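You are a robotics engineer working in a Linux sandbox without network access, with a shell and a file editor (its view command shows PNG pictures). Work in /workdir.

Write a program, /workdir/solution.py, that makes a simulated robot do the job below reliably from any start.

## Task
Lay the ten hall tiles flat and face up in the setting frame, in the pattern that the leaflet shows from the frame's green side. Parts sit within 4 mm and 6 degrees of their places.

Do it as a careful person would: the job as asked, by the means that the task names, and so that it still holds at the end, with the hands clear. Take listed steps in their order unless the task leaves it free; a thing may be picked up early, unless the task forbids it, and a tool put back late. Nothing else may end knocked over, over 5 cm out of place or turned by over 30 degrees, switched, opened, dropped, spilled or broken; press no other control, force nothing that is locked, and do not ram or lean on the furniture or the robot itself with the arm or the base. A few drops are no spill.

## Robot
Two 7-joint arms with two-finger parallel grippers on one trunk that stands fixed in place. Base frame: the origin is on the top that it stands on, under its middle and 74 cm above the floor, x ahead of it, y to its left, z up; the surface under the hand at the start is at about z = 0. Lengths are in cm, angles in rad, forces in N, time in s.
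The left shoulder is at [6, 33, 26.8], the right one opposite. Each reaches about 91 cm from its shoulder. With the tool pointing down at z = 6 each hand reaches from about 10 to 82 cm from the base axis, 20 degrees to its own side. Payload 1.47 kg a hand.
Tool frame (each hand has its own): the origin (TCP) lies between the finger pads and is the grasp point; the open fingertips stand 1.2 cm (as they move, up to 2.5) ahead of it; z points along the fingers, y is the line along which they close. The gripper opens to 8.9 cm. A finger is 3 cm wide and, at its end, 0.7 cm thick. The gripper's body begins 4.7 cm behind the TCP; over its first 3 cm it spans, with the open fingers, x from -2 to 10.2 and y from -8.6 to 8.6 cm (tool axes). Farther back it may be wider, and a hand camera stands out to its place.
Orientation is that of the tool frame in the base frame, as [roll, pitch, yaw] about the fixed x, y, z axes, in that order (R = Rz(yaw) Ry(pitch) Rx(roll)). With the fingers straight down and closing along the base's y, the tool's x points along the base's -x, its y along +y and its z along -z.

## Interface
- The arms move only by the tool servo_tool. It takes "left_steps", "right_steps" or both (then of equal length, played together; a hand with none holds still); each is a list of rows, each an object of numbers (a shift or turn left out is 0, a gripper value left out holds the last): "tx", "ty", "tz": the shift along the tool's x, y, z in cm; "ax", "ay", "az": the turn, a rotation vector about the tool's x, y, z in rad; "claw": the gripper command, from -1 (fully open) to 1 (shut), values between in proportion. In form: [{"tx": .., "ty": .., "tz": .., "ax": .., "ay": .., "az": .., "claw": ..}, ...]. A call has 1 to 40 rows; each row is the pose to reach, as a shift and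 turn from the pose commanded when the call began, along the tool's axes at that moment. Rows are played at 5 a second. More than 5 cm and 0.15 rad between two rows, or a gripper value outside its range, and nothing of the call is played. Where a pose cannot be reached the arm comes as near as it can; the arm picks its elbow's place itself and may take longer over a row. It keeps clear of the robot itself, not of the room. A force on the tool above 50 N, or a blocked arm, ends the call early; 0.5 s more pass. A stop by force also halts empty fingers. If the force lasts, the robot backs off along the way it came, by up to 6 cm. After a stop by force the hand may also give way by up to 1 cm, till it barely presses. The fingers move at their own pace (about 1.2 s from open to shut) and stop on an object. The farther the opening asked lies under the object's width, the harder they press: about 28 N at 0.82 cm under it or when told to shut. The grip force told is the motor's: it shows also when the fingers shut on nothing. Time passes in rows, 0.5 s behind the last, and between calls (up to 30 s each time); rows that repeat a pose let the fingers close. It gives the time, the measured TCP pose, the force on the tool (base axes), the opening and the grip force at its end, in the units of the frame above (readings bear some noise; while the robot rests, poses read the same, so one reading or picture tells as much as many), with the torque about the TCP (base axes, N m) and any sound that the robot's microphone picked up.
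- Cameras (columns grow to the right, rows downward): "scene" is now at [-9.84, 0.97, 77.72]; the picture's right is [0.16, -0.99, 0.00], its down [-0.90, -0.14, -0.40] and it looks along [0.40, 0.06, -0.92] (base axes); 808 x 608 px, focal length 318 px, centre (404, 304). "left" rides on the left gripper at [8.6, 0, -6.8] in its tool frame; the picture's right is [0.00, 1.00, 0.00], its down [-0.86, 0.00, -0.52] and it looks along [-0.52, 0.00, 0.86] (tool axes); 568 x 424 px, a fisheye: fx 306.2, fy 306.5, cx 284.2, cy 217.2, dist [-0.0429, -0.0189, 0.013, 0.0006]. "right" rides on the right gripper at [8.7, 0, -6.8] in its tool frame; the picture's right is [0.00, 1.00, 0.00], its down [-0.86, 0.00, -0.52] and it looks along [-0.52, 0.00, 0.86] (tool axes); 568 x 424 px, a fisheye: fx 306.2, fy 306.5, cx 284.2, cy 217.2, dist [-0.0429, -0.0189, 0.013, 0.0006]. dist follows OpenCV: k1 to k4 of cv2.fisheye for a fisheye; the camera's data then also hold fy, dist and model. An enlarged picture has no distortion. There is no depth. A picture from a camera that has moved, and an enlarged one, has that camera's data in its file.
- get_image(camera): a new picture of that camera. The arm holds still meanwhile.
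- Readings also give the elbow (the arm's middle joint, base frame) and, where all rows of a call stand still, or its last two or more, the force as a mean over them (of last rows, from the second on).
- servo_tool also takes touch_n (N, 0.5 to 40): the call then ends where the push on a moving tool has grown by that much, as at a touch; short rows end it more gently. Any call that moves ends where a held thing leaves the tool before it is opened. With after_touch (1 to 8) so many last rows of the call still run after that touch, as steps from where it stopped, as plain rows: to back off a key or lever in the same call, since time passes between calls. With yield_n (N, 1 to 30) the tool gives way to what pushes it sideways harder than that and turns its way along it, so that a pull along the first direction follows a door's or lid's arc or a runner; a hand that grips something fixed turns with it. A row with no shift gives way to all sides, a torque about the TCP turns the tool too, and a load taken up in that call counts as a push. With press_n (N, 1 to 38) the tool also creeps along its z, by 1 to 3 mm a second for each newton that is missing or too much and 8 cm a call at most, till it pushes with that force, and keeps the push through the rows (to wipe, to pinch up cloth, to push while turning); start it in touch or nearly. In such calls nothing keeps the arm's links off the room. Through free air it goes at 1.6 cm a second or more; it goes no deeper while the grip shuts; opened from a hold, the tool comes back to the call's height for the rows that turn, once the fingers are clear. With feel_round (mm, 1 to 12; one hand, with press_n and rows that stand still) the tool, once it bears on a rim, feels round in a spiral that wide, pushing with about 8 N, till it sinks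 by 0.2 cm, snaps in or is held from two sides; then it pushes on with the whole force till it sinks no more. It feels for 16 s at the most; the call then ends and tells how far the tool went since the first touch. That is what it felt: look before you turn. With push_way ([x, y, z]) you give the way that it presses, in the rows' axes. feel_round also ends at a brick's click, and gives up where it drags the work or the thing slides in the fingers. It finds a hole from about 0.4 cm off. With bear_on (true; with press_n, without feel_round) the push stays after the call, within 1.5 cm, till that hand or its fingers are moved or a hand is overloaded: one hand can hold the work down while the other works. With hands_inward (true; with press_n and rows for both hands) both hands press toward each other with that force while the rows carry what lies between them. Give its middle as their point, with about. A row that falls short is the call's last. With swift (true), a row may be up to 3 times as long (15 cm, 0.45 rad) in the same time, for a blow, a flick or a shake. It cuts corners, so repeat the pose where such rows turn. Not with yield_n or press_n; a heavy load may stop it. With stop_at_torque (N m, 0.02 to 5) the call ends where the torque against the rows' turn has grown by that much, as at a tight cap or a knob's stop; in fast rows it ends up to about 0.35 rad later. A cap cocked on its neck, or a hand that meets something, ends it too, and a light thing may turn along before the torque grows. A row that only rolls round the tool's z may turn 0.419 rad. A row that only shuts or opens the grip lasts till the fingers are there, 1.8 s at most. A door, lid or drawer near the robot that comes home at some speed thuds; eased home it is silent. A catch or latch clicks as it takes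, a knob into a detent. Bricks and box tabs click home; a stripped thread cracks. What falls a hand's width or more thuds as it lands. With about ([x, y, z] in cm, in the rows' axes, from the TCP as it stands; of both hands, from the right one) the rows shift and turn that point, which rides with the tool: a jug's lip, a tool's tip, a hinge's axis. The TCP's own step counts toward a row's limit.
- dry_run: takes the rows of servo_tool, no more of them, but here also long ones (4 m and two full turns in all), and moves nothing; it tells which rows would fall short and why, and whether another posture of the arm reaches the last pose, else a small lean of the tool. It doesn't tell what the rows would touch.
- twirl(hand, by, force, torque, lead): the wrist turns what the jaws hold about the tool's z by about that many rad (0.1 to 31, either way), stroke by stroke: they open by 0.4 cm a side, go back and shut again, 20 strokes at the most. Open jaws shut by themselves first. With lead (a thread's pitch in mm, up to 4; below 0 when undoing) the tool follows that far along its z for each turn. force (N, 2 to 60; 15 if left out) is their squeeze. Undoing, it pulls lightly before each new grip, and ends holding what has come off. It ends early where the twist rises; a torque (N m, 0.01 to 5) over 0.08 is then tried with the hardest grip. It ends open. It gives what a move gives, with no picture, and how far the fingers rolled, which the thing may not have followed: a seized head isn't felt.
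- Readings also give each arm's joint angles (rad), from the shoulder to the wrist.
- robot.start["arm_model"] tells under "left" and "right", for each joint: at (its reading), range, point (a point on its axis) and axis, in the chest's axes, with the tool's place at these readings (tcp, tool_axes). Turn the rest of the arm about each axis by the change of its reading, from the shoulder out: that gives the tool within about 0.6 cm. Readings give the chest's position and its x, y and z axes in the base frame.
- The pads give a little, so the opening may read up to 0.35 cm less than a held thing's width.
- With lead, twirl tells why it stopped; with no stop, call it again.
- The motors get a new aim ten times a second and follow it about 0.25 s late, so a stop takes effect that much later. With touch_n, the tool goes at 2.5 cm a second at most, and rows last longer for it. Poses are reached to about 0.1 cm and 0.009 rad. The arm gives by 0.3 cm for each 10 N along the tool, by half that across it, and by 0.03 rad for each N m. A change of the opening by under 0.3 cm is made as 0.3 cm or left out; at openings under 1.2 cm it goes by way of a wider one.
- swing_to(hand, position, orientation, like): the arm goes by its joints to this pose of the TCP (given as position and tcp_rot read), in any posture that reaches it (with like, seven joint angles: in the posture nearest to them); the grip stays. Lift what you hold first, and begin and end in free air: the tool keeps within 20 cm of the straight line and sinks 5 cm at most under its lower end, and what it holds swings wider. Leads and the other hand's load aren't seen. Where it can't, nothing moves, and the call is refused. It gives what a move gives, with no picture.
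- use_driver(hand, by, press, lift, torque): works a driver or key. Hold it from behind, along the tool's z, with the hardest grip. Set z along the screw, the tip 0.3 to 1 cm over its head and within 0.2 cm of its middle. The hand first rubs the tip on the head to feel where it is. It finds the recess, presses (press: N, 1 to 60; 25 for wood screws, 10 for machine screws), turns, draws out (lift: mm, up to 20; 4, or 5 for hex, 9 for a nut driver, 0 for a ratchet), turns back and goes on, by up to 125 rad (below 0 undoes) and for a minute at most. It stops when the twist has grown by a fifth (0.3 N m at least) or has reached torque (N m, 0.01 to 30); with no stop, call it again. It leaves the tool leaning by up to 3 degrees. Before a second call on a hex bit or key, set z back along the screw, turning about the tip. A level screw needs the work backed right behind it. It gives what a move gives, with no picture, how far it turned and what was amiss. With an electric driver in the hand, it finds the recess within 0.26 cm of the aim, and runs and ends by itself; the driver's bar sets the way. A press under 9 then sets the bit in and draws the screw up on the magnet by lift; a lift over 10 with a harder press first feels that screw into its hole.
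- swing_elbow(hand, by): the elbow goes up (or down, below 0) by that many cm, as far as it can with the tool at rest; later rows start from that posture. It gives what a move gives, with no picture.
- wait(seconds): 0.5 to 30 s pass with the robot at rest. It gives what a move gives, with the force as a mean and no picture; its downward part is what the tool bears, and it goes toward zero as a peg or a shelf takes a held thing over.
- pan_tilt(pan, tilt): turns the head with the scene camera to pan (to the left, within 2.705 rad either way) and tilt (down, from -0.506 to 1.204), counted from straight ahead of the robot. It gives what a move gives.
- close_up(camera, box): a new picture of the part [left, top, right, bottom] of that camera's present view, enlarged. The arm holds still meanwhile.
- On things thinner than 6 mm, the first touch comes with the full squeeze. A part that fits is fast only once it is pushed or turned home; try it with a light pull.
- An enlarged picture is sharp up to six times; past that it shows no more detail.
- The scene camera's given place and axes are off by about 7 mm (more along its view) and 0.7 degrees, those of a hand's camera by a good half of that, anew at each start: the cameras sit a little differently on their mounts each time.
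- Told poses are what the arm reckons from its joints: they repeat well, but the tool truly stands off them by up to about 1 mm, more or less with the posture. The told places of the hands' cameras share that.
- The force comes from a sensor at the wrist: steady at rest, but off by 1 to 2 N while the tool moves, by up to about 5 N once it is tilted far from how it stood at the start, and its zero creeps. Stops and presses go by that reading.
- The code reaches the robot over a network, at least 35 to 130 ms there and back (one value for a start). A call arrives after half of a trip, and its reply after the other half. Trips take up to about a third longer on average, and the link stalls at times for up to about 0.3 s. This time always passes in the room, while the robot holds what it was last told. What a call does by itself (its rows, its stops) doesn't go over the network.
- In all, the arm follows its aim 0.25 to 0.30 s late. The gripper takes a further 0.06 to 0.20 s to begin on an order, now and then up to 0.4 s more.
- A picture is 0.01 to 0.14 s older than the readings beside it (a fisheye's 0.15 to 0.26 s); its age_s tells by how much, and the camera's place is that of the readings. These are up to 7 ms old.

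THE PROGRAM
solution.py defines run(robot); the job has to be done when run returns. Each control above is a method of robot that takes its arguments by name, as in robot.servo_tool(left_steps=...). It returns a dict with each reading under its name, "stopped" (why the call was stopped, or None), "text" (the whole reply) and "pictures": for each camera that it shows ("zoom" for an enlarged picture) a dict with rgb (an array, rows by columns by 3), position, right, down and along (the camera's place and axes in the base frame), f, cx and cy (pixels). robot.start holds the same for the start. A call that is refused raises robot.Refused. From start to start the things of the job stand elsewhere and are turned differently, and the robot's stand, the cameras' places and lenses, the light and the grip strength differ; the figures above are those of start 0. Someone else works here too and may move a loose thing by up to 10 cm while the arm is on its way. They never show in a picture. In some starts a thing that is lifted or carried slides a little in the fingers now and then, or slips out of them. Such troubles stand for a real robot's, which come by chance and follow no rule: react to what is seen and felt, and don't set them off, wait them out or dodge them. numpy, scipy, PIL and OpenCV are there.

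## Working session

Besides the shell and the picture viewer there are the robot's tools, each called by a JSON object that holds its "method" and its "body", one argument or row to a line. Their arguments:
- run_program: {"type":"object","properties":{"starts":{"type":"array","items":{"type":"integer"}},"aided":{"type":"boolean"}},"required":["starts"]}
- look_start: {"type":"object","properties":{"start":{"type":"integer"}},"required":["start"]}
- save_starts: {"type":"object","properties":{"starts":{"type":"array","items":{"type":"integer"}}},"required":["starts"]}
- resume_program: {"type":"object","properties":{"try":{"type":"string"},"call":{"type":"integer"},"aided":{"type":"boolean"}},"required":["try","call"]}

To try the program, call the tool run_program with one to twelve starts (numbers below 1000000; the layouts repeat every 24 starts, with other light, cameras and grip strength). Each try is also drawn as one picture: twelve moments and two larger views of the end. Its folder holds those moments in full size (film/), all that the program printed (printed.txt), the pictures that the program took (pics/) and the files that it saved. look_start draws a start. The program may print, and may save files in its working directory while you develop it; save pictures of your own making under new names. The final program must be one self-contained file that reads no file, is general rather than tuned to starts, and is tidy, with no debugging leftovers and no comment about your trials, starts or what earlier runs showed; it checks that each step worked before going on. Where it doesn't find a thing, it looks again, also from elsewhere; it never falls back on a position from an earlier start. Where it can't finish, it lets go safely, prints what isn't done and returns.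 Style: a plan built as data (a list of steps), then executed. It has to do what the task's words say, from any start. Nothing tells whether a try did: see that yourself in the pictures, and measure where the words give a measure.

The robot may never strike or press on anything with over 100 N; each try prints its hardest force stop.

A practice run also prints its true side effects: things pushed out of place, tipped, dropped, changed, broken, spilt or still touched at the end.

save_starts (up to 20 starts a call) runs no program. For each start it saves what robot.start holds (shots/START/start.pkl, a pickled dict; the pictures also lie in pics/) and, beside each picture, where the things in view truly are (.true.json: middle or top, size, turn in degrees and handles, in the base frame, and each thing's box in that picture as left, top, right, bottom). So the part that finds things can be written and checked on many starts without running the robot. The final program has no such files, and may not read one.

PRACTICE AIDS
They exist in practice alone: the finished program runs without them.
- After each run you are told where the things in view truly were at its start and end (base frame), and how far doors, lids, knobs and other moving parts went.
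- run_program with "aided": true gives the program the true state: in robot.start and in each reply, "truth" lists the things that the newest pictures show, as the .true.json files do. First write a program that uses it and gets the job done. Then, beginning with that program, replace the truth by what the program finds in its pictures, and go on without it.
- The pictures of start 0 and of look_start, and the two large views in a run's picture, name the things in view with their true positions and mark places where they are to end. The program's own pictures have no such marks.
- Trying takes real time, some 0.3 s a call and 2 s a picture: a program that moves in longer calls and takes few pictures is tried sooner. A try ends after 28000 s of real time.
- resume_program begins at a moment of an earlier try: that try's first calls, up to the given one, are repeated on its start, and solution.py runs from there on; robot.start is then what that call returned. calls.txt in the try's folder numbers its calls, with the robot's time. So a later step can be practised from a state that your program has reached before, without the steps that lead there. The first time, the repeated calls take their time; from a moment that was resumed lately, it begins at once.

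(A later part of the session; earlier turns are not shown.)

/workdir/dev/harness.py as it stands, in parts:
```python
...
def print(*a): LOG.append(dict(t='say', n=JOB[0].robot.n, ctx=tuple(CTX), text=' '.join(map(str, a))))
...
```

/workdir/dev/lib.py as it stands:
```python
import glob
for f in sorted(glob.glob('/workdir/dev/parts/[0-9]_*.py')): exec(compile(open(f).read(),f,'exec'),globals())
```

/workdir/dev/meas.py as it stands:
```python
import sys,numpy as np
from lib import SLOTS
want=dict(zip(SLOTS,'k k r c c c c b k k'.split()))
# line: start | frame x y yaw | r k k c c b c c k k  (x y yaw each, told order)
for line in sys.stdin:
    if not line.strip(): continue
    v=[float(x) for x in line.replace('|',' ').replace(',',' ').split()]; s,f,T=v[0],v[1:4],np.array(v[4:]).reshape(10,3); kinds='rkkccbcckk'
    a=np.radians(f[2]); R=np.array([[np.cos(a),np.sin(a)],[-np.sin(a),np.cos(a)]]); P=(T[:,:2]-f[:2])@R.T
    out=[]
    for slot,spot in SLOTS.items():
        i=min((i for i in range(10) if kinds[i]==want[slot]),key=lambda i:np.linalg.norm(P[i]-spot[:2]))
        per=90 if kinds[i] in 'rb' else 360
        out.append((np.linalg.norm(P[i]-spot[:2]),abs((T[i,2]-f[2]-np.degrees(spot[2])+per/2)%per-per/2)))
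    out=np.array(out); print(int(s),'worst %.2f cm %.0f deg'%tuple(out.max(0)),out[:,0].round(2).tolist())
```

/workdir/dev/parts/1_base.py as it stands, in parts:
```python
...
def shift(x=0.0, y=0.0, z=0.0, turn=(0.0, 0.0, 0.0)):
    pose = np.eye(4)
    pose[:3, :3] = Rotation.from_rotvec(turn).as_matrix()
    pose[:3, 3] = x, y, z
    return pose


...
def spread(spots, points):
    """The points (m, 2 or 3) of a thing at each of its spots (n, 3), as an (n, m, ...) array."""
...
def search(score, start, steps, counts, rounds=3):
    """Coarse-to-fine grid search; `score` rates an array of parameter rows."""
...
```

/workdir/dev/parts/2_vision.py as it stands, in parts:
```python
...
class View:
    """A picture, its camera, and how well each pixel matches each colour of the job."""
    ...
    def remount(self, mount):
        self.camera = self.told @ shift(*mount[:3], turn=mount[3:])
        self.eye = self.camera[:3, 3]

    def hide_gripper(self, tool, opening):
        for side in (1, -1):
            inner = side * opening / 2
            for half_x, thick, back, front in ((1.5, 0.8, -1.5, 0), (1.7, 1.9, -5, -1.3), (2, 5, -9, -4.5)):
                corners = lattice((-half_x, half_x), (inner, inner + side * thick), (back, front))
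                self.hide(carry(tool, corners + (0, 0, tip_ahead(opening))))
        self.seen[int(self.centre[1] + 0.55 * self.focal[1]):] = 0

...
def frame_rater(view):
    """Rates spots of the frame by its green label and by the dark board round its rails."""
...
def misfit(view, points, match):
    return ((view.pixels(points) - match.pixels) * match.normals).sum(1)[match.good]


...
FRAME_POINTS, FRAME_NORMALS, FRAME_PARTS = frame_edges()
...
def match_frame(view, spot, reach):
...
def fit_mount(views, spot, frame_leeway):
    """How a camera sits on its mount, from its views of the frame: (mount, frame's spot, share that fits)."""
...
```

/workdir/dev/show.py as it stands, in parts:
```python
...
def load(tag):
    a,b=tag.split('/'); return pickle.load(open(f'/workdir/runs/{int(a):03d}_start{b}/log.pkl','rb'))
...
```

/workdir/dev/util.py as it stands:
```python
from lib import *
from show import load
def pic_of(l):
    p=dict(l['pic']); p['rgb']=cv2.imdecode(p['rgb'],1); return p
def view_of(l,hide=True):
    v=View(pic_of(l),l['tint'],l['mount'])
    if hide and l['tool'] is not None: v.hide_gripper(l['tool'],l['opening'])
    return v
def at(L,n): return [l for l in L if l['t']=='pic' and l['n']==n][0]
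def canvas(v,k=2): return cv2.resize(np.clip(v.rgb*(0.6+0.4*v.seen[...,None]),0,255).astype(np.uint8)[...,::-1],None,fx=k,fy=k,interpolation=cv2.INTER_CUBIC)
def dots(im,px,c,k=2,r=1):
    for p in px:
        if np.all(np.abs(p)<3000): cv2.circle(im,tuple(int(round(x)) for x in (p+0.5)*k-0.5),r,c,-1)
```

{"method": "run_program", "body": {
  "starts": [108,109,110,111,112,113,114,115,116,117,118,119]
}}

```text
start 108: the program ran to its end; ended at 542 s after 393 calls; force stops 0; side effects: none; picture: runs/022_start108/film.png
truly, at the start (base frame, cm): tile setting frame middle [43.7, -31.6, 1.3], turned 49.0 degrees; red flower tile middle [76.1, -27.2, 0.8], turned 62.0 degrees; black mitred tile middle [21.7, 0.1, 0.8], turned -57.0 degrees; black mitred tile middle [69.9, -56.1, 0.8], turned 41.0 degrees; cream mitred tile middle [44.5, -54.2, 0.8], turned -113.0 degrees; cream mitred tile middle [34.4, -6.0, 0.8], turned -4.0 degrees; blue flower tile middle [28.3, -13.6, 0.8], turned -73.0 degrees; cream mitred tile middle [7.9, -18.3, 0.8], turned -23.0 degrees; cream mitred tile middle [73.4, -45.8, 0.8], turned 124.0 degrees; black mitred tile middle [20.0, -18.8, 0.8], turned -71.0 degrees; black mitred tile middle [58.5, -43.4, 0.8], turned 92.0 degrees; hall tile leaflet middle [61.5, 0.1, 13.3], turned -43.0 degrees
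truly, at the end (base frame, cm): tile setting frame middle [43.7, -31.5, 1.3], turned 49.0 degrees; red flower tile middle [39.9, -35.6, 2.7], turned -131.0 degrees; black mitred tile middle [49.7, -24.5, 2.7], turned 139.0 degrees; black mitred tile middle [50.1, -29.9, 2.7], turned 49.0 degrees; cream mitred tile middle [44.7, -30.4, 2.7], turned -41.0 degrees; cream mitred tile middle [43.0, -38.1, 2.7], turned 49.0 degrees; blue flower tile middle [47.1, -27.5, 2.7], turned -42.0 degrees; cream mitred tile middle [44.1, -25.1, 2.7], turned -131.0 degrees; cream mitred tile middle [42.6, -32.7, 2.7], turned 139.0 degrees; black mitred tile middle [37.6, -38.6, 2.7], turned -41.0 degrees; black mitred tile middle [37.1, -33.0, 2.7], turned -131.0 degrees
Trying again: the grip on the cream tile failed
All ten tiles are laid.

start 109: the program ran to its end; ended at 558 s after 378 calls; force stops 0; side effects: none; picture: runs/022_start109/film.png
truly, at the start (base frame, cm): tile setting frame middle [33.2, -9.7, 1.3], turned -102.0 degrees; red flower tile middle [28.4, -51.4, 0.8], turned -25.0 degrees; black mitred tile middle [11.2, 1.1, 0.8], turned 139.0 degrees; black mitred tile middle [56.8, -37.9, 0.8], turned -90.0 degrees; cream mitred tile middle [15.5, -18.9, 0.8], turned 83.0 degrees; cream mitred tile middle [31.0, 32.5, 0.8], turned 164.0 degrees; blue flower tile middle [28.6, 21.5, 0.8], turned 117.0 degrees; cream mitred tile middle [13.8, 18.6, 0.8], turned -167.0 degrees; cream mitred tile middle [7.8, -53.7, 0.8], turned -87.0 degrees; black mitred tile middle [18.1, 30.6, 0.8], turned 153.0 degrees; black mitred tile middle [23.6, -33.3, 0.8], turned -147.0 degrees; hall tile leaflet middle [59.2, -5.8, 13.3], turned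 -86.0 degrees
truly, at the end (base frame, cm): tile setting frame middle [33.2, -9.7, 1.3], turned -102.0 degrees; red flower tile middle [34.4, -4.4, 2.7], turned 77.0 degrees; black mitred tile middle [38.2, -5.1, 2.7], turned 78.0 degrees; black mitred tile middle [35.0, -0.6, 2.7], turned 168.0 degrees; cream mitred tile middle [33.0, -11.2, 2.7], turned 168.0 degrees; cream mitred tile middle [30.6, -3.6, 2.7], turned -102.0 degrees; blue flower tile middle [32.2, -15.0, 2.7], turned 168.0 degrees; cream mitred tile middle [36.0, -15.7, 2.7], turned 78.0 degrees; cream mitred tile middle [33.8, -8.1, 2.7], turned -11.0 degrees; black mitred tile middle [28.4, -14.1, 2.7], turned -101.0 degrees; black mitred tile middle [31.3, -18.7, 2.7], turned -11.0 degrees
All ten tiles are laid.

start 110: the program ran to its end; ended at 547 s after 385 calls; force stops 0; side effects: none; picture: runs/022_start110/film.png
truly, at the start (base frame, cm): tile setting frame middle [32.8, 14.2, 1.3], turned -88.0 degrees; red flower tile middle [44.3, -20.8, 0.8], turned -152.0 degrees; black mitred tile middle [31.3, 35.8, 0.8], turned 118.0 degrees; black mitred tile middle [43.2, -10.2, 0.8], turned -117.0 degrees; cream mitred tile middle [30.7, -8.6, 0.8], turned -95.0 degrees; cream mitred tile middle [21.7, 43.1, 0.8], turned -43.0 degrees; blue flower tile middle [48.7, 48.7, 0.8], turned -13.0 degrees; cream mitred tile middle [4.0, 45.0, 0.8], turned 87.0 degrees; cream mitred tile middle [19.7, -16.0, 0.8], turned 43.0 degrees; black mitred tile middle [15.7, 26.9, 0.8], turned -117.0 degrees; black mitred tile middle [36.1, -33.0, 0.8], turned 44.0 degrees; hall tile leaflet middle [58.8, 8.6, 13.3], turned -87.0 degrees
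truly, at the end (base frame, cm): tile setting frame middle [32.8, 14.2, 1.3], turned -88.0 degrees; red flower tile middle [32.8, 19.8, 2.7], turned -89.0 degrees; black mitred tile middle [32.6, 23.5, 2.7], turned -178.0 degrees; black mitred tile middle [36.6, 19.8, 2.7], turned 92.0 degrees; cream mitred tile middle [32.9, 15.9, 2.7], turned 2.0 degrees; cream mitred tile middle [32.9, 12.8, 2.7], turned -178.0 degrees; blue flower tile middle [33.1, 8.9, 2.7], turned -178.0 degrees; cream mitred tile middle [36.9, 9.2, 2.7], turned 92.0 degrees; cream mitred tile middle [28.9, 19.5, 2.7], turned -88.0 degrees; black mitred tile middle [29.2, 9.0, 2.7], turned -88.0 degrees; black mitred tile middle [33.2, 5.2, 2.7], turned 2.0 degrees
All ten tiles are laid.

start 111: the program ran to its end; ended at 509 s after 378 calls; force stops 0; side effects: none; picture: runs/022_start111/film.png
truly, at the start (base frame, cm): tile setting frame middle [32.1, -11.5, 1.3], turned 99.0 degrees; red flower tile middle [16.2, -21.5, 0.8], turned 176.0 degrees; black mitred tile middle [9.9, 10.6, 0.8], turned 87.0 degrees; black mitred tile middle [16.4, -42.0, 0.8], turned -117.0 degrees; cream mitred tile middle [36.1, -55.4, 0.8], turned -99.0 degrees; cream mitred tile middle [25.1, 31.3, 0.8], turned 50.0 degrees; blue flower tile middle [45.8, 23.4, 0.8], turned 80.0 degrees; cream mitred tile middle [18.0, 16.5, 0.8], turned -84.0 degrees; cream mitred tile middle [32.9, -36.4, 0.8], turned 77.0 degrees; black mitred tile middle [32.9, 11.7, 0.8], turned -1.0 degrees; black mitred tile middle [30.0, -52.7, 0.8], turned -88.0 degrees; hall tile leaflet middle [61.7, -0.6, 13.3], turned -94.0 degrees
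truly, at the end (base frame, cm): tile setting frame middle [32.1, -11.5, 1.3], turned 100.0 degrees; red flower tile middle [32.9, -17.0, 2.7], turned -81.0 degrees; black mitred tile middle [30.3, -2.5, 2.7], turned -171.0 degrees; black mitred tile middle [35.0, -5.6, 2.7], turned 100.0 degrees; cream mitred tile middle [27.4, -7.1, 2.7], turned -80.0 degrees; cream mitred tile middle [32.0, -10.0, 2.7], turned 10.0 degrees; blue flower tile middle [31.2, -6.3, 2.7], turned 9.0 degrees; cream mitred tile middle [32.2, -13.1, 2.7], turned -170.0 degrees; cream mitred tile middle [36.7, -16.1, 2.7], turned 99.0 degrees; black mitred tile middle [33.7, -20.7, 2.7], turned 10.0 degrees; black mitred tile middle [29.2, -17.6, 2.7], turned -80.0 degrees
Trying again: the cream tile lies otherwise than it seemed
All ten tiles are laid.

start 112: the program ran to its end; ended at 634 s after 447 calls; force stops 0; side effects: none; picture: runs/022_start112/film.png
truly, at the start (base frame, cm): tile setting frame middle [35.2, -3.1, 1.3], turned -94.0 degrees; red flower tile middle [13.3, -12.9, 0.8], turned 81.0 degrees; black mitred tile middle [19.2, 19.8, 0.8], turned -81.0 degrees; black mitred tile middle [32.6, -41.6, 0.8], turned 179.0 degrees; cream mitred tile middle [21.2, -26.2, 0.8], turned -53.0 degrees; cream mitred tile middle [42.1, 41.2, 0.8], turned 15.0 degrees; blue flower tile middle [36.7, 30.2, 0.8], turned -52.0 degrees; cream mitred tile middle [42.4, 18.0, 0.8], turned -160.0 degrees; cream mitred tile middle [10.7, -0.2, 0.8], turned -91.0 degrees; black mitred tile middle [6.7, 20.3, 0.8], turned -159.0 degrees; black mitred tile middle [37.9, -31.7, 0.8], turned -179.0 degrees; hall tile leaflet middle [60.8, 6.2, 13.3], turned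 -91.0 degrees
truly, at the end (base frame, cm): tile setting frame middle [35.2, -3.1, 1.3], turned -94.0 degrees; red flower tile middle [35.7, 2.3, 2.7], turned -94.0 degrees; black mitred tile middle [39.5, 2.0, 2.7], turned 86.0 degrees; black mitred tile middle [34.6, -12.3, 2.7], turned -3.0 degrees; cream mitred tile middle [35.0, -4.6, 2.7], turned 176.0 degrees; cream mitred tile middle [31.8, 2.7, 2.7], turned -94.0 degrees; blue flower tile middle [34.8, -8.3, 2.7], turned 86.0 degrees; cream mitred tile middle [35.3, -1.5, 2.7], turned -3.0 degrees; cream mitred tile middle [38.7, -8.7, 2.7], turned 86.0 degrees; black mitred tile middle [31.1, -8.3, 2.7], turned -94.0 degrees; black mitred tile middle [36.0, 6.1, 2.7], turned 176.0 degrees
Trying again: the left arm did not get to the end of its move
Trying again: the left arm did not get to the end of its move
Trying again: the left arm was stopped on its way
Trying again: the black tile lies otherwise than it seemed
All ten tiles are laid.

start 113: the program ran to its end; ended at 634 s after 440 calls; force stops 0; side effects: none; picture: runs/022_start113/film.png
truly, at the start (base frame, cm): tile setting frame middle [27.4, 0.4, 1.3], turned 122.0 degrees; red flower tile middle [47.4, -25.2, 0.8], turned -13.0 degrees; black mitred tile middle [31.1, 25.9, 0.8], turned -107.0 degrees; black mitred tile middle [42.1, -37.3, 0.8], turned -7.0 degrees; cream mitred tile middle [17.5, -23.1, 0.8], turned -136.0 degrees; cream mitred tile middle [15.9, 22.4, 0.8], turned 162.0 degrees; blue flower tile middle [33.2, 37.0, 0.8], turned -17.0 degrees; cream mitred tile middle [20.8, 46.2, 0.8], turned -104.0 degrees; cream mitred tile middle [28.9, -29.3, 0.8], turned 171.0 degrees;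 black mitred tile middle [41.7, 49.2, 0.8], turned 33.0 degrees; black mitred tile middle [23.2, -38.3, 0.8], turned 134.0 degrees; hall tile leaflet middle [56.8, 4.0, 13.3], turned -92.0 degrees
truly, at the end (base frame, cm): tile setting frame middle [27.4, 0.4, 1.3], turned 122.0 degrees; red flower tile middle [30.4, -4.3, 2.7], turned -58.0 degrees; black mitred tile middle [32.5, -7.5, 2.7], turned 32.0 degrees; black mitred tile middle [22.4, 8.0, 2.7], turned -148.0 degrees; cream mitred tile middle [26.6, 1.7, 2.7], turned 32.0 degrees; cream mitred tile middle [21.3, 2.8, 2.7], turned -58.0 degrees; blue flower tile middle [24.5, 4.8, 2.7], turned -58.0 degrees; cream mitred tile middle [33.6, -2.2, 2.7], turned 122.0 degrees; cream mitred tile middle [28.3, -1.0, 2.7], turned -148.0 degrees; black mitred tile middle [27.2, -6.4, 2.7], turned -58.0 degrees; black mitred tile middle [27.8, 7.0, 2.7], turned 123.0 degrees
Trying again: the red tile is not where it was
Trying again: the left arm did not get to the end of its move
Trying again: the cream tile is not where it was
All ten tiles are laid.

start 114: the program ran to its end; ended at 685 s after 475 calls; force stops 0; side effects: none; picture: runs/022_start114/film.png
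truly, at the start (base frame, cm): tile setting frame middle [27.4, -14.7, 1.3], turned 47.0 degrees; red flower tile middle [37.0, -48.8, 0.8], turned 97.0 degrees; black mitred tile middle [20.0, 24.7, 0.8], turned 13.0 degrees; black mitred tile middle [52.0, -40.6, 0.8], turned 98.0 degrees; cream mitred tile middle [57.4, -53.1, 0.8], turned 126.0 degrees; cream mitred tile middle [0.7, 13.5, 0.8], turned 143.0 degrees; blue flower tile middle [36.0, 9.2, 0.8], turned 105.0 degrees; cream mitred tile middle [6.4, -19.5, 0.8], turned 137.0 degrees; cream mitred tile middle [38.1, -30.1, 0.8], turned -146.0 degrees; black mitred tile middle [19.6, 9.8, 0.8], turned 101.0 degrees; black mitred tile middle [60.0, -33.7, 0.8], turned 10.0 degrees; hall tile leaflet middle [66.1, -1.4, 13.3], turned -47.0 degrees
truly, at the end (base frame, cm): tile setting frame middle [27.4, -14.7, 1.3], turned 47.0 degrees; red flower tile middle [23.5, -18.7, 2.7], turned 136.0 degrees; black mitred tile middle [34.0, -13.2, 2.7], turned 46.0 degrees; black mitred tile middle [20.8, -15.9, 2.7], turned -133.0 degrees; cream mitred tile middle [28.5, -13.6, 2.7], turned -43.0 degrees; cream mitred tile middle [26.3, -21.4, 2.7], turned 47.0 degrees; blue flower tile middle [31.0, -10.8, 2.7], turned -134.0 degrees; cream mitred tile middle [28.2, -8.1, 2.7], turned -133.0 degrees; cream mitred tile middle [26.4, -15.9, 2.7], turned 135.0 degrees; black mitred tile middle [21.0, -21.4, 2.7], turned -43.0 degrees; black mitred tile middle [33.6, -7.9, 2.7], turned 136.0 degrees
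Trying again: the right arm did not get to the end of its move
Trying again: the red tile slipped out of the fingers
Trying again: the left arm falls short of the cream tile
Trying again: the left arm has no way there
Trying again: the cream tile is not where it was
All ten tiles are laid.

start 115: the program ran to its end; ended at 581 s after 428 calls; force stops 0; side effects: none; picture: runs/022_start115/film.png
truly, at the start (base frame, cm): tile setting frame middle [34.4, -3.4, 1.3], turned -99.0 degrees; red flower tile middle [13.3, -7.0, 0.8], turned -169.0 degrees; black mitred tile middle [40.0, 20.4, 0.8], turned -71.0 degrees; black mitred tile middle [32.9, -32.0, 0.8], turned 104.0 degrees; cream mitred tile middle [35.7, -22.7, 0.8], turned 172.0 degrees; cream mitred tile middle [12.2, 49.4, 0.8], turned 129.0 degrees; blue flower tile middle [34.5, 33.0, 0.8], turned 77.0 degrees; cream mitred tile middle [28.2, 47.0, 0.8], turned -163.0 degrees; cream mitred tile middle [9.5, -19.4, 0.8], turned -154.0 degrees; black mitred tile middle [18.9, 21.9, 0.8], turned -99.0 degrees; black mitred tile middle [49.4, -33.9, 0.8], turned -86.0 degrees; hall tile leaflet middle [62.7, -1.2, 13.3], turned -91.0 degrees
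truly, at the end (base frame, cm): tile setting frame middle [34.4, -3.4, 1.3], turned -99.0 degrees; red flower tile middle [35.4, 1.9, 2.7], turned -9.0 degrees; black mitred tile middle [35.8, 5.8, 2.7], turned 170.0 degrees; black mitred tile middle [33.0, -12.4, 2.7], turned -9.0 degrees; cream mitred tile middle [34.7, -1.8, 2.7], turned -9.0 degrees; cream mitred tile middle [34.3, -4.9, 2.7], turned 171.0 degrees; blue flower tile middle [33.7, -8.6, 2.7], turned -9.0 degrees; cream mitred tile middle [31.5, 2.6, 2.7], turned -99.0 degrees; cream mitred tile middle [37.5, -9.1, 2.7], turned 81.0 degrees; black mitred tile middle [29.8, -8.0, 2.7], turned -100.0 degrees; black mitred tile middle [39.2, 1.5, 2.7], turned 81.0 degrees
Trying again: the grip on the cream tile failed
Trying again: the right arm has no way there
Trying again: the right arm has no way there
All ten tiles are laid.

start 116: the program ran to its end; ended at 905 s after 595 calls; force stops 0; side effects: none; picture: runs/022_start116/film.png
truly, at the start (base frame, cm): tile setting frame middle [34.7, 10.6, 1.3], turned -80.0 degrees; red flower tile middle [43.1, -11.7, 0.8], turned 64.0 degrees; black mitred tile middle [27.5, 44.2, 0.8], turned 117.0 degrees; black mitred tile middle [5.3, -18.5, 0.8], turned -156.0 degrees; cream mitred tile middle [5.0, 10.6, 0.8], turned -30.0 degrees; cream mitred tile middle [43.4, 60.7, 0.8], turned 129.0 degrees; blue flower tile middle [36.4, 45.2, 0.8], turned -155.0 degrees; cream mitred tile middle [22.1, 62.5, 0.8], turned 11.0 degrees; cream mitred tile middle [30.1, -20.8, 0.8], turned 139.0 degrees; black mitred tile middle [15.5, 13.5, 0.8], turned -105.0 degrees; black mitred tile middle [54.5, -12.9, 0.8], turned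 166.0 degrees; hall tile leaflet middle [59.2, 24.5, 13.3], turned -89.0 degrees
truly, at the end (base frame, cm): tile setting frame middle [34.7, 10.6, 1.3], turned -80.0 degrees; red flower tile middle [33.9, 15.9, 2.7], turned -80.0 degrees; black mitred tile middle [33.1, 19.7, 2.7], turned -169.0 degrees; black mitred tile middle [36.3, 1.6, 2.7], turned 9.0 degrees; cream mitred tile middle [35.1, 9.2, 2.7], turned -170.0 degrees; cream mitred tile middle [39.5, 5.9, 2.7], turned 99.0 degrees; blue flower tile middle [35.7, 5.4, 2.7], turned 99.0 degrees; cream mitred tile middle [30.1, 15.1, 2.7], turned -80.0 degrees; cream mitred tile middle [34.5, 12.2, 2.7], turned 10.0 degrees; black mitred tile middle [31.9, 4.9, 2.7], turned -80.0 degrees; black mitred tile middle [37.6, 16.9, 2.7], turned 100.0 degrees
Trying again: the black tile is not where it was
Trying again: the left arm was stopped on its way
Trying again: the left arm was stopped on its way
Trying again: the tile does not lie flat in the right slot of the left bay
Trying again: the left arm did not get to the end of its move
Trying again: the black tile lies otherwise than it seemed
Trying again: the right arm did not get to the end of its move
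Trying again: the black tile lies otherwise than it seemed
All ten tiles are laid.

start 117: the program ran to its end; ended at 631 s after 433 calls; force stops 0; side effects: none; picture: runs/022_start117/film.png
truly, at the start (base frame, cm): tile setting frame middle [38.2, -9.8, 1.3], turned -53.0 degrees; red flower tile middle [63.2, -25.7, 0.8], turned -148.0 degrees; black mitred tile middle [16.8, -17.0, 0.8], turned 175.0 degrees; black mitred tile middle [66.9, -42.0, 0.8], turned -15.0 degrees; cream mitred tile middle [23.7, -39.2, 0.8], turned -178.0 degrees; cream mitred tile middle [29.0, 20.3, 0.8], turned -125.0 degrees; blue flower tile middle [10.0, 3.0, 0.8], turned -38.0 degrees; cream mitred tile middle [-4.7, 11.6, 0.8], turned -174.0 degrees; cream mitred tile middle [48.1, -39.8, 0.8], turned 144.0 degrees; black mitred tile middle [27.1, -23.0, 0.8], turned 149.0 degrees; black mitred tile middle [31.9, -52.0, 0.8], turned -67.0 degrees; hall tile leaflet middle [61.2, 1.3, 13.3], turned -41.0 degrees
truly, at the end (base frame, cm): tile setting frame middle [38.2, -9.8, 1.3], turned -53.0 degrees; red flower tile middle [35.0, -5.3, 2.7], turned -53.0 degrees; black mitred tile middle [38.4, -16.5, 2.7], turned -53.0 degrees; black mitred tile middle [37.9, -2.9, 2.7], turned 127.0 degrees; cream mitred tile middle [44.5, -11.7, 2.7], turned 127.0 degrees; cream mitred tile middle [31.9, -7.6, 2.7], turned -53.0 degrees; blue flower tile middle [41.3, -14.0, 2.7], turned 127.0 degrees; cream mitred tile middle [39.2, -10.9, 2.7], turned -143.0 degrees; cream mitred tile middle [37.3, -8.3, 2.7], turned 37.0 degrees; black mitred tile middle [32.6, -2.3, 2.7], turned -143.0 degrees; black mitred tile middle [43.8, -17.0,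 2.7], turned 37.0 degrees
Trying again: the left arm has no way there
Trying again: the right arm was stopped on its way
All ten tiles are laid.

start 118: the program ran to its end; ended at 540 s after 400 calls; force stops 0; side effects: none; picture: runs/022_start118/film.png
truly, at the start (base frame, cm): tile setting frame middle [36.3, 31.7, 1.3], turned -9.0 degrees; red flower tile middle [18.9, -13.1, 0.8], turned 128.0 degrees; black mitred tile middle [23.9, 76.2, 0.8], turned 15.0 degrees; black mitred tile middle [12.2, 19.0, 0.8], turned 12.0 degrees; cream mitred tile middle [51.9, 4.3, 0.8], turned 121.0 degrees; cream mitred tile middle [39.8, 47.6, 0.8], turned 12.0 degrees; blue flower tile middle [47.0, 55.0, 0.8], turned 175.0 degrees; cream mitred tile middle [23.9, 69.1, 0.8], turned 2.0 degrees; cream mitred tile middle [20.6, 9.2, 0.8], turned -102.0 degrees; black mitred tile middle [12.6, 54.7, 0.8], turned 117.0 degrees; black mitred tile middle [32.3, -13.4, 0.8], turned 24.0 degrees; hall tile leaflet middle [65.9, 32.4, 13.3], turned -89.0 degrees
truly, at the end (base frame, cm): tile setting frame middle [36.3, 31.7, 1.3], turned -9.0 degrees; red flower tile middle [31.0, 32.7, 2.7], turned 172.0 degrees; black mitred tile middle [27.1, 33.1, 2.7], turned -99.0 degrees; black mitred tile middle [41.1, 27.2, 2.7], turned -9.0 degrees; cream mitred tile middle [37.7, 31.5, 2.7], turned -99.0 degrees; cream mitred tile middle [34.7, 32.0, 2.7], turned 81.0 degrees; blue flower tile middle [41.5, 31.0, 2.7], turned -98.0 degrees; cream mitred tile middle [42.1, 34.7, 2.7], turned 172.0 degrees; cream mitred tile middle [30.3, 28.8, 2.7], turned -8.0 degrees; black mitred tile middle [45.4, 30.4, 2.7], turned 83.0 degrees; black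 mitred tile middle [31.6, 36.4, 2.7], turned 171.0 degrees
Trying again: the left hand's views of the frame disagree
Trying again: the black tile lies otherwise than it seemed
All ten tiles are laid.

start 119: the program ran to its end; ended at 694 s after 480 calls; force stops 0; side effects: none; picture: runs/022_start119/film.png
truly, at the start (base frame, cm): tile setting frame middle [32.5, -21.8, 1.3], turned 34.0 degrees; red flower tile middle [69.2, -36.6, 0.8], turned 3.0 degrees; black mitred tile middle [14.7, 6.8, 0.8], turned 118.0 degrees; black mitred tile middle [60.5, -58.6, 0.8], turned -176.0 degrees; cream mitred tile middle [53.3, -32.0, 0.8], turned 10.0 degrees; cream mitred tile middle [27.9, 22.3, 0.8], turned 28.0 degrees; blue flower tile middle [32.4, 7.0, 0.8], turned -57.0 degrees; cream mitred tile middle [15.5, -11.5, 0.8], turned 105.0 degrees; cream mitred tile middle [40.4, -40.6, 0.8], turned -121.0 degrees; black mitred tile middle [6.7, -5.9, 0.8], turned -157.0 degrees; black mitred tile middle [56.3, -44.9, 0.8], turned -18.0 degrees; hall tile leaflet middle [58.0, 4.1, 13.3], turned -50.0 degrees
truly, at the end (base frame, cm): tile setting frame middle [32.5, -21.8, 1.3], turned 34.0 degrees; red flower tile middle [28.0, -24.6, 2.7], turned 34.0 degrees; black mitred tile middle [40.0, -16.5, 2.7], turned 124.0 degrees; black mitred tile middle [25.8, -21.5, 2.7], turned -146.0 degrees; cream mitred tile middle [31.1, -22.4, 2.7], turned 124.0 degrees; cream mitred tile middle [34.8, -15.5, 2.7], turned -146.0 degrees; blue flower tile middle [36.8, -18.7, 2.7], turned 34.0 degrees; cream mitred tile middle [30.2, -27.9, 2.7], turned 34.0 degrees; cream mitred tile middle [33.8, -20.9, 2.7], turned -56.0 degrees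; black mitred tile middle [39.1, -21.8, 2.7], turned 34.0 degrees; black mitred tile middle [24.9, -26.8, 2.7], turned -56.0 degrees
Trying again: the grip on the black tile failed
Trying again: the right arm was stopped on its way
Trying again: the right arm did not get to the end of its move
Trying again: the right arm did not get to the end of its move
All ten tiles are laid.
```

```bash
cd /workdir/dev; cp ../solution.py final_022.py; python3 meas.py <<'EOF'
108|43.7 -31.5 49|39.9 -35.6 -131,49.7 -24.5 139,50.1 -29.9 49,44.7 -30.4 -41,43.0 -38.1 49,47.1 -27.5 -42,44.1 -25.1 -131,42.6 -32.7 139,37.6 -38.6 -41,37.1 -33.0 -131
109|33.2 -9.7 -102|34.4 -4.4 77,38.2 -5.1 78,35.0 -0.6 168,33.0 -11.2 168,30.6 -3.6 -102,32.2 -15.0 168,36.0 -15.7 78,33.8 -8.1 -11,28.4 -14.1 -101,31.3 -18.7 -11
110|32.8 14.2 -88|32.8 19.8 -89,32.6 23.5 -178,36.6 19.8 92,32.9 15.9 2,32.9 12.8 -178,33.1 8.9 -178,36.9 9.2 92,28.9 19.5 -88,29.2 9.0 -88,33.2 5.2 2
111|32.1 -11.5 100|32.9 -17.0 -81,30.3 -2.5 -171,35.0 -5.6 100,27.4 -7.1 -80,32.0 -10.0 10,31.2 -6.3 9,32.2 -13.1 -170,36.7 -16.1 99,33.7 -20.7 10,29.2 -17.6 -80
112|35.2 -3.1 -94|35.7 2.3 -94,39.5 2.0 86,34.6 -12.3 -3,35.0 -4.6 176,31.8 2.7 -94,34.8 -8.3 86,35.3 -1.5 -3,38.7 -8.7 86,31.1 -8.3 -94,36.0 6.1 176
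113|27.4 0.4 122|30.4 -4.3 -58,32.5 -7.5 32,22.4 8.0 -148,26.6 1.7 32,21.3 2.8 -58,24.5 4.8 -58,33.6 -2.2 122,28.3 -1.0 -148,27.2 -6.4 -58,27.8 7.0 123
114|27.4 -14.7 47|23.5 -18.7 136,34.0 -13.2 46,20.8 -15.9 -133,28.5 -13.6 -43,26.3 -21.4 47,31.0 -10.8 -134,28.2 -8.1 -133,26.4 -15.9 135,21.0 -21.4 -43,33.6 -7.9 136
115|34.4 -3.4 -99|35.4 1.9 -9,35.8 5.8 170,33.0 -12.4 -9,34.7 -1.8 -9,34.3 -4.9 171,33.7 -8.6 -9,31.5 2.6 -99,37.5 -9.1 81,29.8 -8.0 -100,39.2 1.5 81
116|34.7 10.6 -80|33.9 15.9 -80,33.1 19.7 -169,36.3 1.6 9,35.1 9.2 -170,39.5 5.9 99,35.7 5.4 99,30.1 15.1 -80,34.5 12.2 10,31.9 4.9 -80,37.6 16.9 100
117|38.2 -9.8 -53|35.0 -5.3 -53,38.4 -16.5 -53,37.9 -2.9 127,44.5 -11.7 127,31.9 -7.6 -53,41.3 -14.0 127,39.2 -10.9 -143,37.3 -8.3 37,32.6 -2.3 -143,43.8 -17.0 37
118|36.3 31.7 -9|31.0 32.7 172,27.1 33.1 -99,41.1 27.2 -9,37.7 31.5 -99,34.7 32.0 81,41.5 31.0 -98,42.1 34.7 172,30.3 28.8 -8,45.4 30.4 83,31.6 36.4 171
119|32.5 -21.8 34|28.0 -24.6 34,40.0 -16.5 124,25.8 -21.5 -146,31.1 -22.4 124,34.8 -15.5 -146,36.8 -18.7 34,30.2 -27.9 34,33.8 -20.9 -56,39.1 -21.8 34,24.9 -26.8 -56
EOF
ls ../runs/022_start116/pics | tail -5; ls ../runs/022_start116/film
```

```text
108 worst 0.31 cm 1 deg [0.12, 0.16, 0.26, 0.09, 0.06, 0.07, 0.31, 0.16, 0.07, 0.07]
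109 worst 0.29 cm 1 deg [0.13, 0.16, 0.08, 0.29, 0.05, 0.12, 0.18, 0.12, 0.05, 0.12]
110 worst 0.34 cm 1 deg [0.13, 0.16, 0.28, 0.22, 0.14, 0.16, 0.27, 0.15, 0.26, 0.34]
111 worst 0.25 cm 1 deg [0.09, 0.12, 0.23, 0.18, 0.14, 0.17, 0.25, 0.12, 0.22, 0.1]
112 worst 0.19 cm 1 deg [0.16, 0.08, 0.12, 0.05, 0.16, 0.1, 0.07, 0.19, 0.05, 0.14]
113 worst 0.27 cm 1 deg [0.21, 0.27, 0.18, 0.12, 0.1, 0.03, 0.14, 0.18, 0.26, 0.02]
114 worst 0.26 cm 2 deg [0.11, 0.16, 0.22, 0.09, 0.26, 0.05, 0.07, 0.1, 0.11, 0.2]
115 worst 0.28 cm 1 deg [0.08, 0.23, 0.16, 0.09, 0.09, 0.15, 0.28, 0.2, 0.14, 0.14]
116 worst 0.32 cm 1 deg [0.01, 0.32, 0.14, 0.1, 0.2, 0.18, 0.09, 0.13, 0.11, 0.29]
117 worst 0.30 cm 0 deg [0.12, 0.3, 0.19, 0.26, 0.21, 0.15, 0.1, 0.19, 0.19, 0.07]
118 worst 0.20 cm 2 deg [0.08, 0.06, 0.16, 0.09, 0.09, 0.14, 0.14, 0.2, 0.15, 0.16]
119 worst 0.29 cm 0 deg [0.19, 0.15, 0.22, 0.29, 0.11, 0.04, 0.09, 0.19, 0.21, 0.17]
636_right.png
641_right.json
641_right.png
645_right.json
645_right.png
00_0s.png
01_35s.png
02_63s.png
03_99s.png
04_143s.png
05_203s.png
06_326s.png
07_459s.png
08_583s.png
09_686s.png
10_805s.png
11_905s.png
```

```bash
cd /workdir/runs; python3 - <<'EOF'
import cv2,glob,numpy as np
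ims=[]
for s in range(108,120):
    im=cv2.imread(sorted(glob.glob(f'022_start{s}/film/*.png'))[-1]); im=cv2.resize(im,(808,608))[40:460,120:690].copy()
    cv2.putText(im,str(s),(8,26),0,0.9,(0,255,255),2); ims.append(im)
cv2.imwrite('/tmp/ends.png',np.vstack([np.hstack(ims[i:i+4]) for i in (0,4,8)]))
EOF
```

```text
(no output)
```

View /tmp/ends.png

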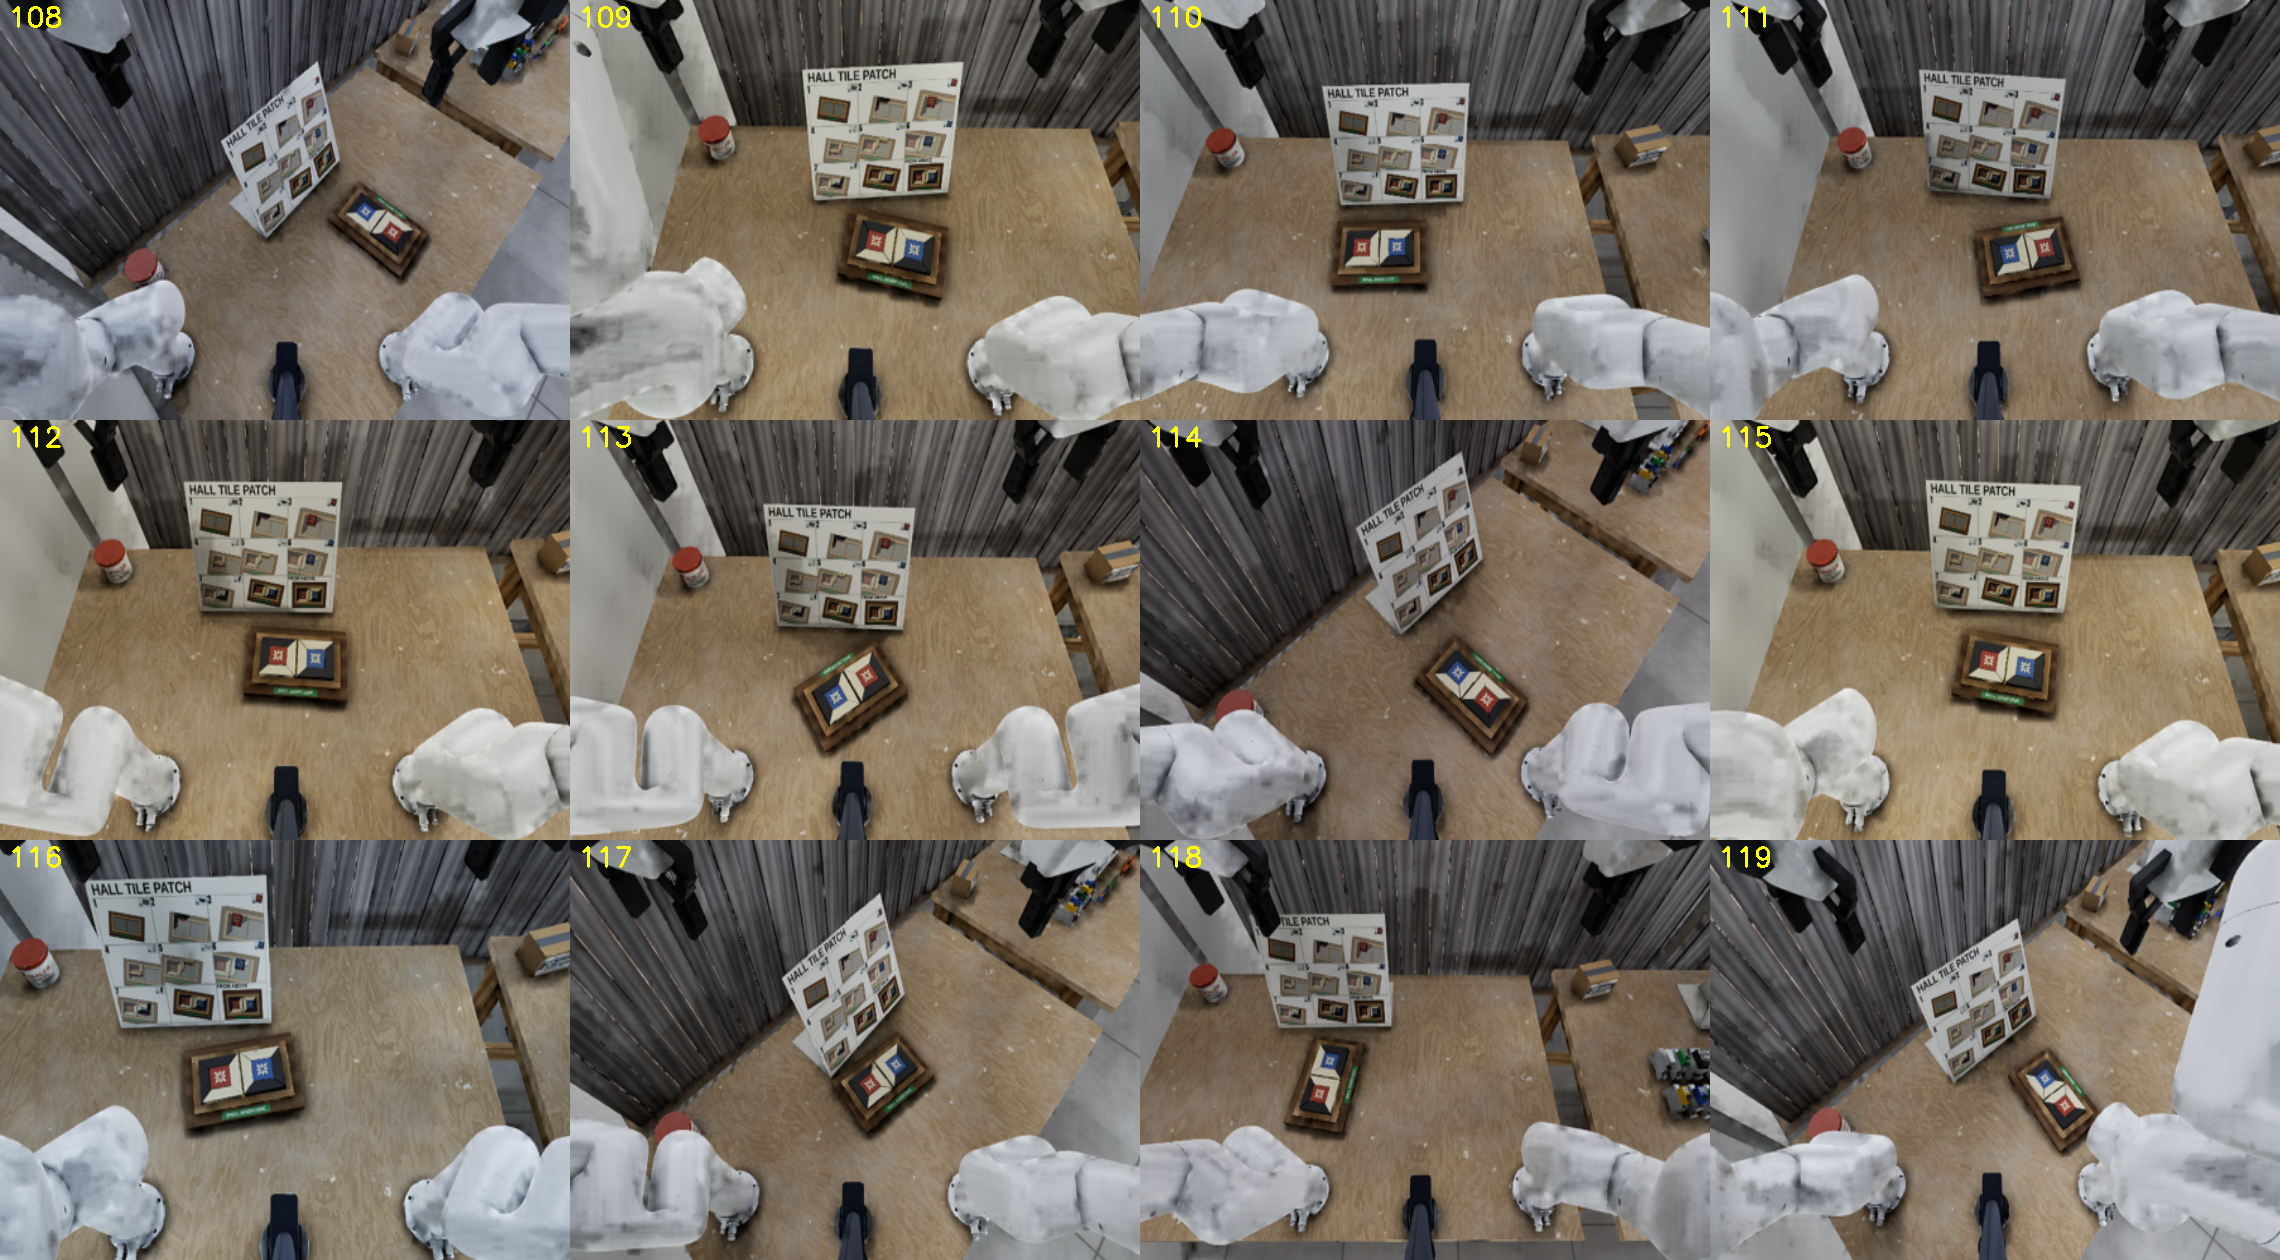

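```bash
cd /workdir/runs/022_start118; ls pics | grep png | head -24 | tr '\n' ' '; head -c 700 pics/$(ls pics | grep left.json | sed -n 3p); echo; head -45 calls.txt | tr '\n' ';' | cut -c1-900; cd /workdir/dev; cat show.py | head -30
```

```text
000_left.png 000_right.png 000_scene.png 006_scene.png 008_left.png 010_right.png 011_scene.png 012_zoom.png 016_left.png 021_left.png 026_left.png 030_left.png 035_left.png 039_scene.png 041_left.png 043_right.png 048_left.png 053_left.png 058_left.png 062_left.png 067_left.png 071_scene.png 072_scene.png 074_left.png {"position": [38.36, 32.46, 21.91], "right": [-0.0116, -0.9999, -0.0055], "down": [-0.8571, 0.0072, 0.515], "along": [-0.5149, 0.0107, -0.8572], "f": 306.2, "cx": 284.2, "cy": 217.2, "fy": 306.5, "dist": [-0.0429, -0.0189, 0.013, 0.0006], "model": "fisheye", "age_s": 0.164}
1 7.0 s servo_tool;2 13.6 s servo_tool;3 15.0 s pan_tilt;4 15.1 s get_image;5 16.2 s wait;6 16.2 s get_image;7 17.3 s wait;8 17.4 s get_image;9 22.3 s get_image;10 22.4 s close_up;11 22.6 s dry_run;12 25.8 s servo_tool;13 26.8 s wait;14 26.9 s get_image;15 27.0 s dry_run;16 31.2 s servo_tool;17 32.2 s wait;18 32.3 s get_image;19 32.4 s dry_run;20 35.6 s servo_tool;21 36.7 s wait;22 36.7 s get_image;23 36.9 s dry_run;24 39.9 s servo_tool;25 40.9 s wait;26 41.0 s get_image;27 41.1 s dry_run;28 44.1 s servo_tool;29 45.2 s wait;30 45.2 s get_image;31 45.7 s dry_run;32 50.5 s servo_tool;33 50.5 s get_image;34 51.7 s wait;35 51.8 s get_image;36 52.9 s wait;37 52.9 s get_image;38 57.7 s dry_run;39 60.7 s servo_tool;40 61.8 s wait;41 61.8 s get_image;42 61.9 s dry_run;43 66.1 s servo_tool;44 67.2 s wait;45 67.2 s get_image;
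import pickle,sys,glob,numpy as np
def load(tag):
    a,b=tag.split('/'); return pickle.load(open(f'/workdir/runs/{int(a):03d}_start{b}/log.pkl','rb'))
if __name__=='__main__':
    L=load(sys.argv[1]); lo,hi=(map(int,sys.argv[2].split('-')) if len(sys.argv)>2 else (0,1e9)); moves=len(sys.argv)>3
    for l in L:
        if not lo<=l['n']<=hi: continue
        if l['t']=='step' and (moves or not l['ctx'][-1].startswith(('park','try_reach','check_laid','get_clear'))): print(l['n'],l['ctx'][-1])
        if l['t'] in('err','dry') or l['t']=='say' and not l['text'].startswith('Trying') and (moves or ' pat ' not in l['text'] and ' insp ' not in l['text']): print(l['n'],'  ',l['t'],l['text'][:170].replace('\n',' '))
        if l['t']=='move' and (moves or l['r']['stopped'] and not l['ctx'][-1].startswith('check_laid')):
            r=l['r'];a=l['arm']; print(l['n'],'   mv',a[0],l['rows'],r[a+'_position'],'F',r[a+'_contact_force'],'w',r[a+'_width'],(r['stopped'] or '').split('):')[-1][:32])
        if l['t']=='pic' and moves: print(l['n'],'   pic',l['cam'])
```

```bash
cd /workdir/dev; cat > t35.py <<'EOF'
from util import *
import json
def V_(n):
    p=json.load(open(f'../runs/022_start118/pics/{n:03d}_left.json')); p['rgb']=cv2.imread(f'../runs/022_start118/pics/{n:03d}_left.png')[...,::-1].copy(); return p
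tint=View(V_(8)).tint
def mk(n):
    v=View(V_(n),tint); cam=v.told
    cm=shift(8.6,0,-6.8); cm[:3,:3]=np.array([[0,1,0],[-0.857,0,-0.515],[-0.515,0,0.857]]).T
    v.hide_gripper(cam@np.linalg.inv(cm),3.0); return v
for ns in ((16,21,26,30,35),(48,53,58,62,67)):
    views=[mk(n) for n in ns]
    for spot in ((36.3,31.7,-0.15),(36.9,32.2,-0.16),(35.5,31.2,-0.14)):
        m,f,share=fit_mount(views,np.array(spot),(2,2,0.1)); print(ns,round(share,2),m.round(3),f.round(3))
        out=[]
        for v in views:
            v.remount(m); mt=match_frame(v,f,4); out.append((int(mt.good.sum()),int((np.abs(misfit(v,spread(f,FRAME_POINTS)[0],mt))<1).sum())))
            v.remount(np.zeros(6)); rough,sc=search(frame_rater(v),np.array(spot),(0.5,0.5,0.03),(6,6,3)); out[-1]+=((rough-f).round(2).tolist(),)
        print('   ',out)
EOF
python3 t35.py
```

```text
(16, 21, 26, 30, 35) 0.66 [-0.04   0.361  0.176 -0.005  0.006  0.001] [36.253 31.744 -0.158]
    [(224, 219, [0.65, 0.16, -0.0]), (178, 125, [0.05, -0.34, 0.0]), (189, 188, [0.37, -0.16, -0.0]), (250, 250, [0.39, 0.54, 0.0]), (231, 231, [-0.41, 0.54, -0.0])]
(16, 21, 26, 30, 35) 0.66 [-0.04   0.361  0.176 -0.005  0.006  0.001] [36.253 31.744 -0.158]
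    [(224, 219, [0.65, 0.16, -0.0]), (178, 125, [0.03, -0.34, -0.0]), (189, 188, [0.47, -0.16, -0.01]), (250, 250, [0.39, 0.54, 0.01]), (231, 231, [-0.43, 0.54, -0.0])]
(16, 21, 26, 30, 35) 0.66 [-0.04   0.361  0.176 -0.005  0.006  0.001] [36.253 31.744 -0.158]
    [(224, 219, [0.39, 0.24, -0.01]), (178, 125, [0.03, -0.34, -0.0]), (189, 188, [0.37, -0.16, -0.0]), (250, 250, [0.37, 0.54, 0.0]), (231, 231, [-0.41, 0.54, -0.0])]
(48, 53, 58, 62, 67) 0.88 [-0.043  0.325  0.2   -0.006  0.007  0.   ] [36.28  31.687 -0.158]
    [(222, 205, [0.42, 0.21, -0.01]), (184, 179, [-0.06, -0.37, 0.01]), (189, 175, [0.32, -0.09, -0.0]), (249, 249, [0.28, 0.59, -0.0]), (232, 232, [-0.24, 0.35, 0.01])]
(48, 53, 58, 62, 67) 0.88 [-0.043  0.325  0.2   -0.006  0.007  0.   ] [36.28  31.687 -0.158]
    [(222, 205, [0.44, 0.21, -0.01]), (184, 179, [-0.08, -0.41, 0.01]), (189, 175, [0.34, -0.13, -0.01]), (249, 249, [0.28, 0.59, -0.0]), (232, 232, [-0.18, 0.39, 0.01])]
(48, 53, 58, 62, 67) 0.88 [-0.043  0.325  0.2   -0.006  0.007  0.   ] [36.28  31.687 -0.158]
    [(222, 205, [0.48, 0.21, -0.01]), (184, 179, [-0.08, -0.41, 0.01]), (189, 175, [0.32, -0.17, -0.01]), (249, 249, [0.26, 0.59, -0.0]), (232, 232, [-0.2, 0.39, 0.01])]
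```

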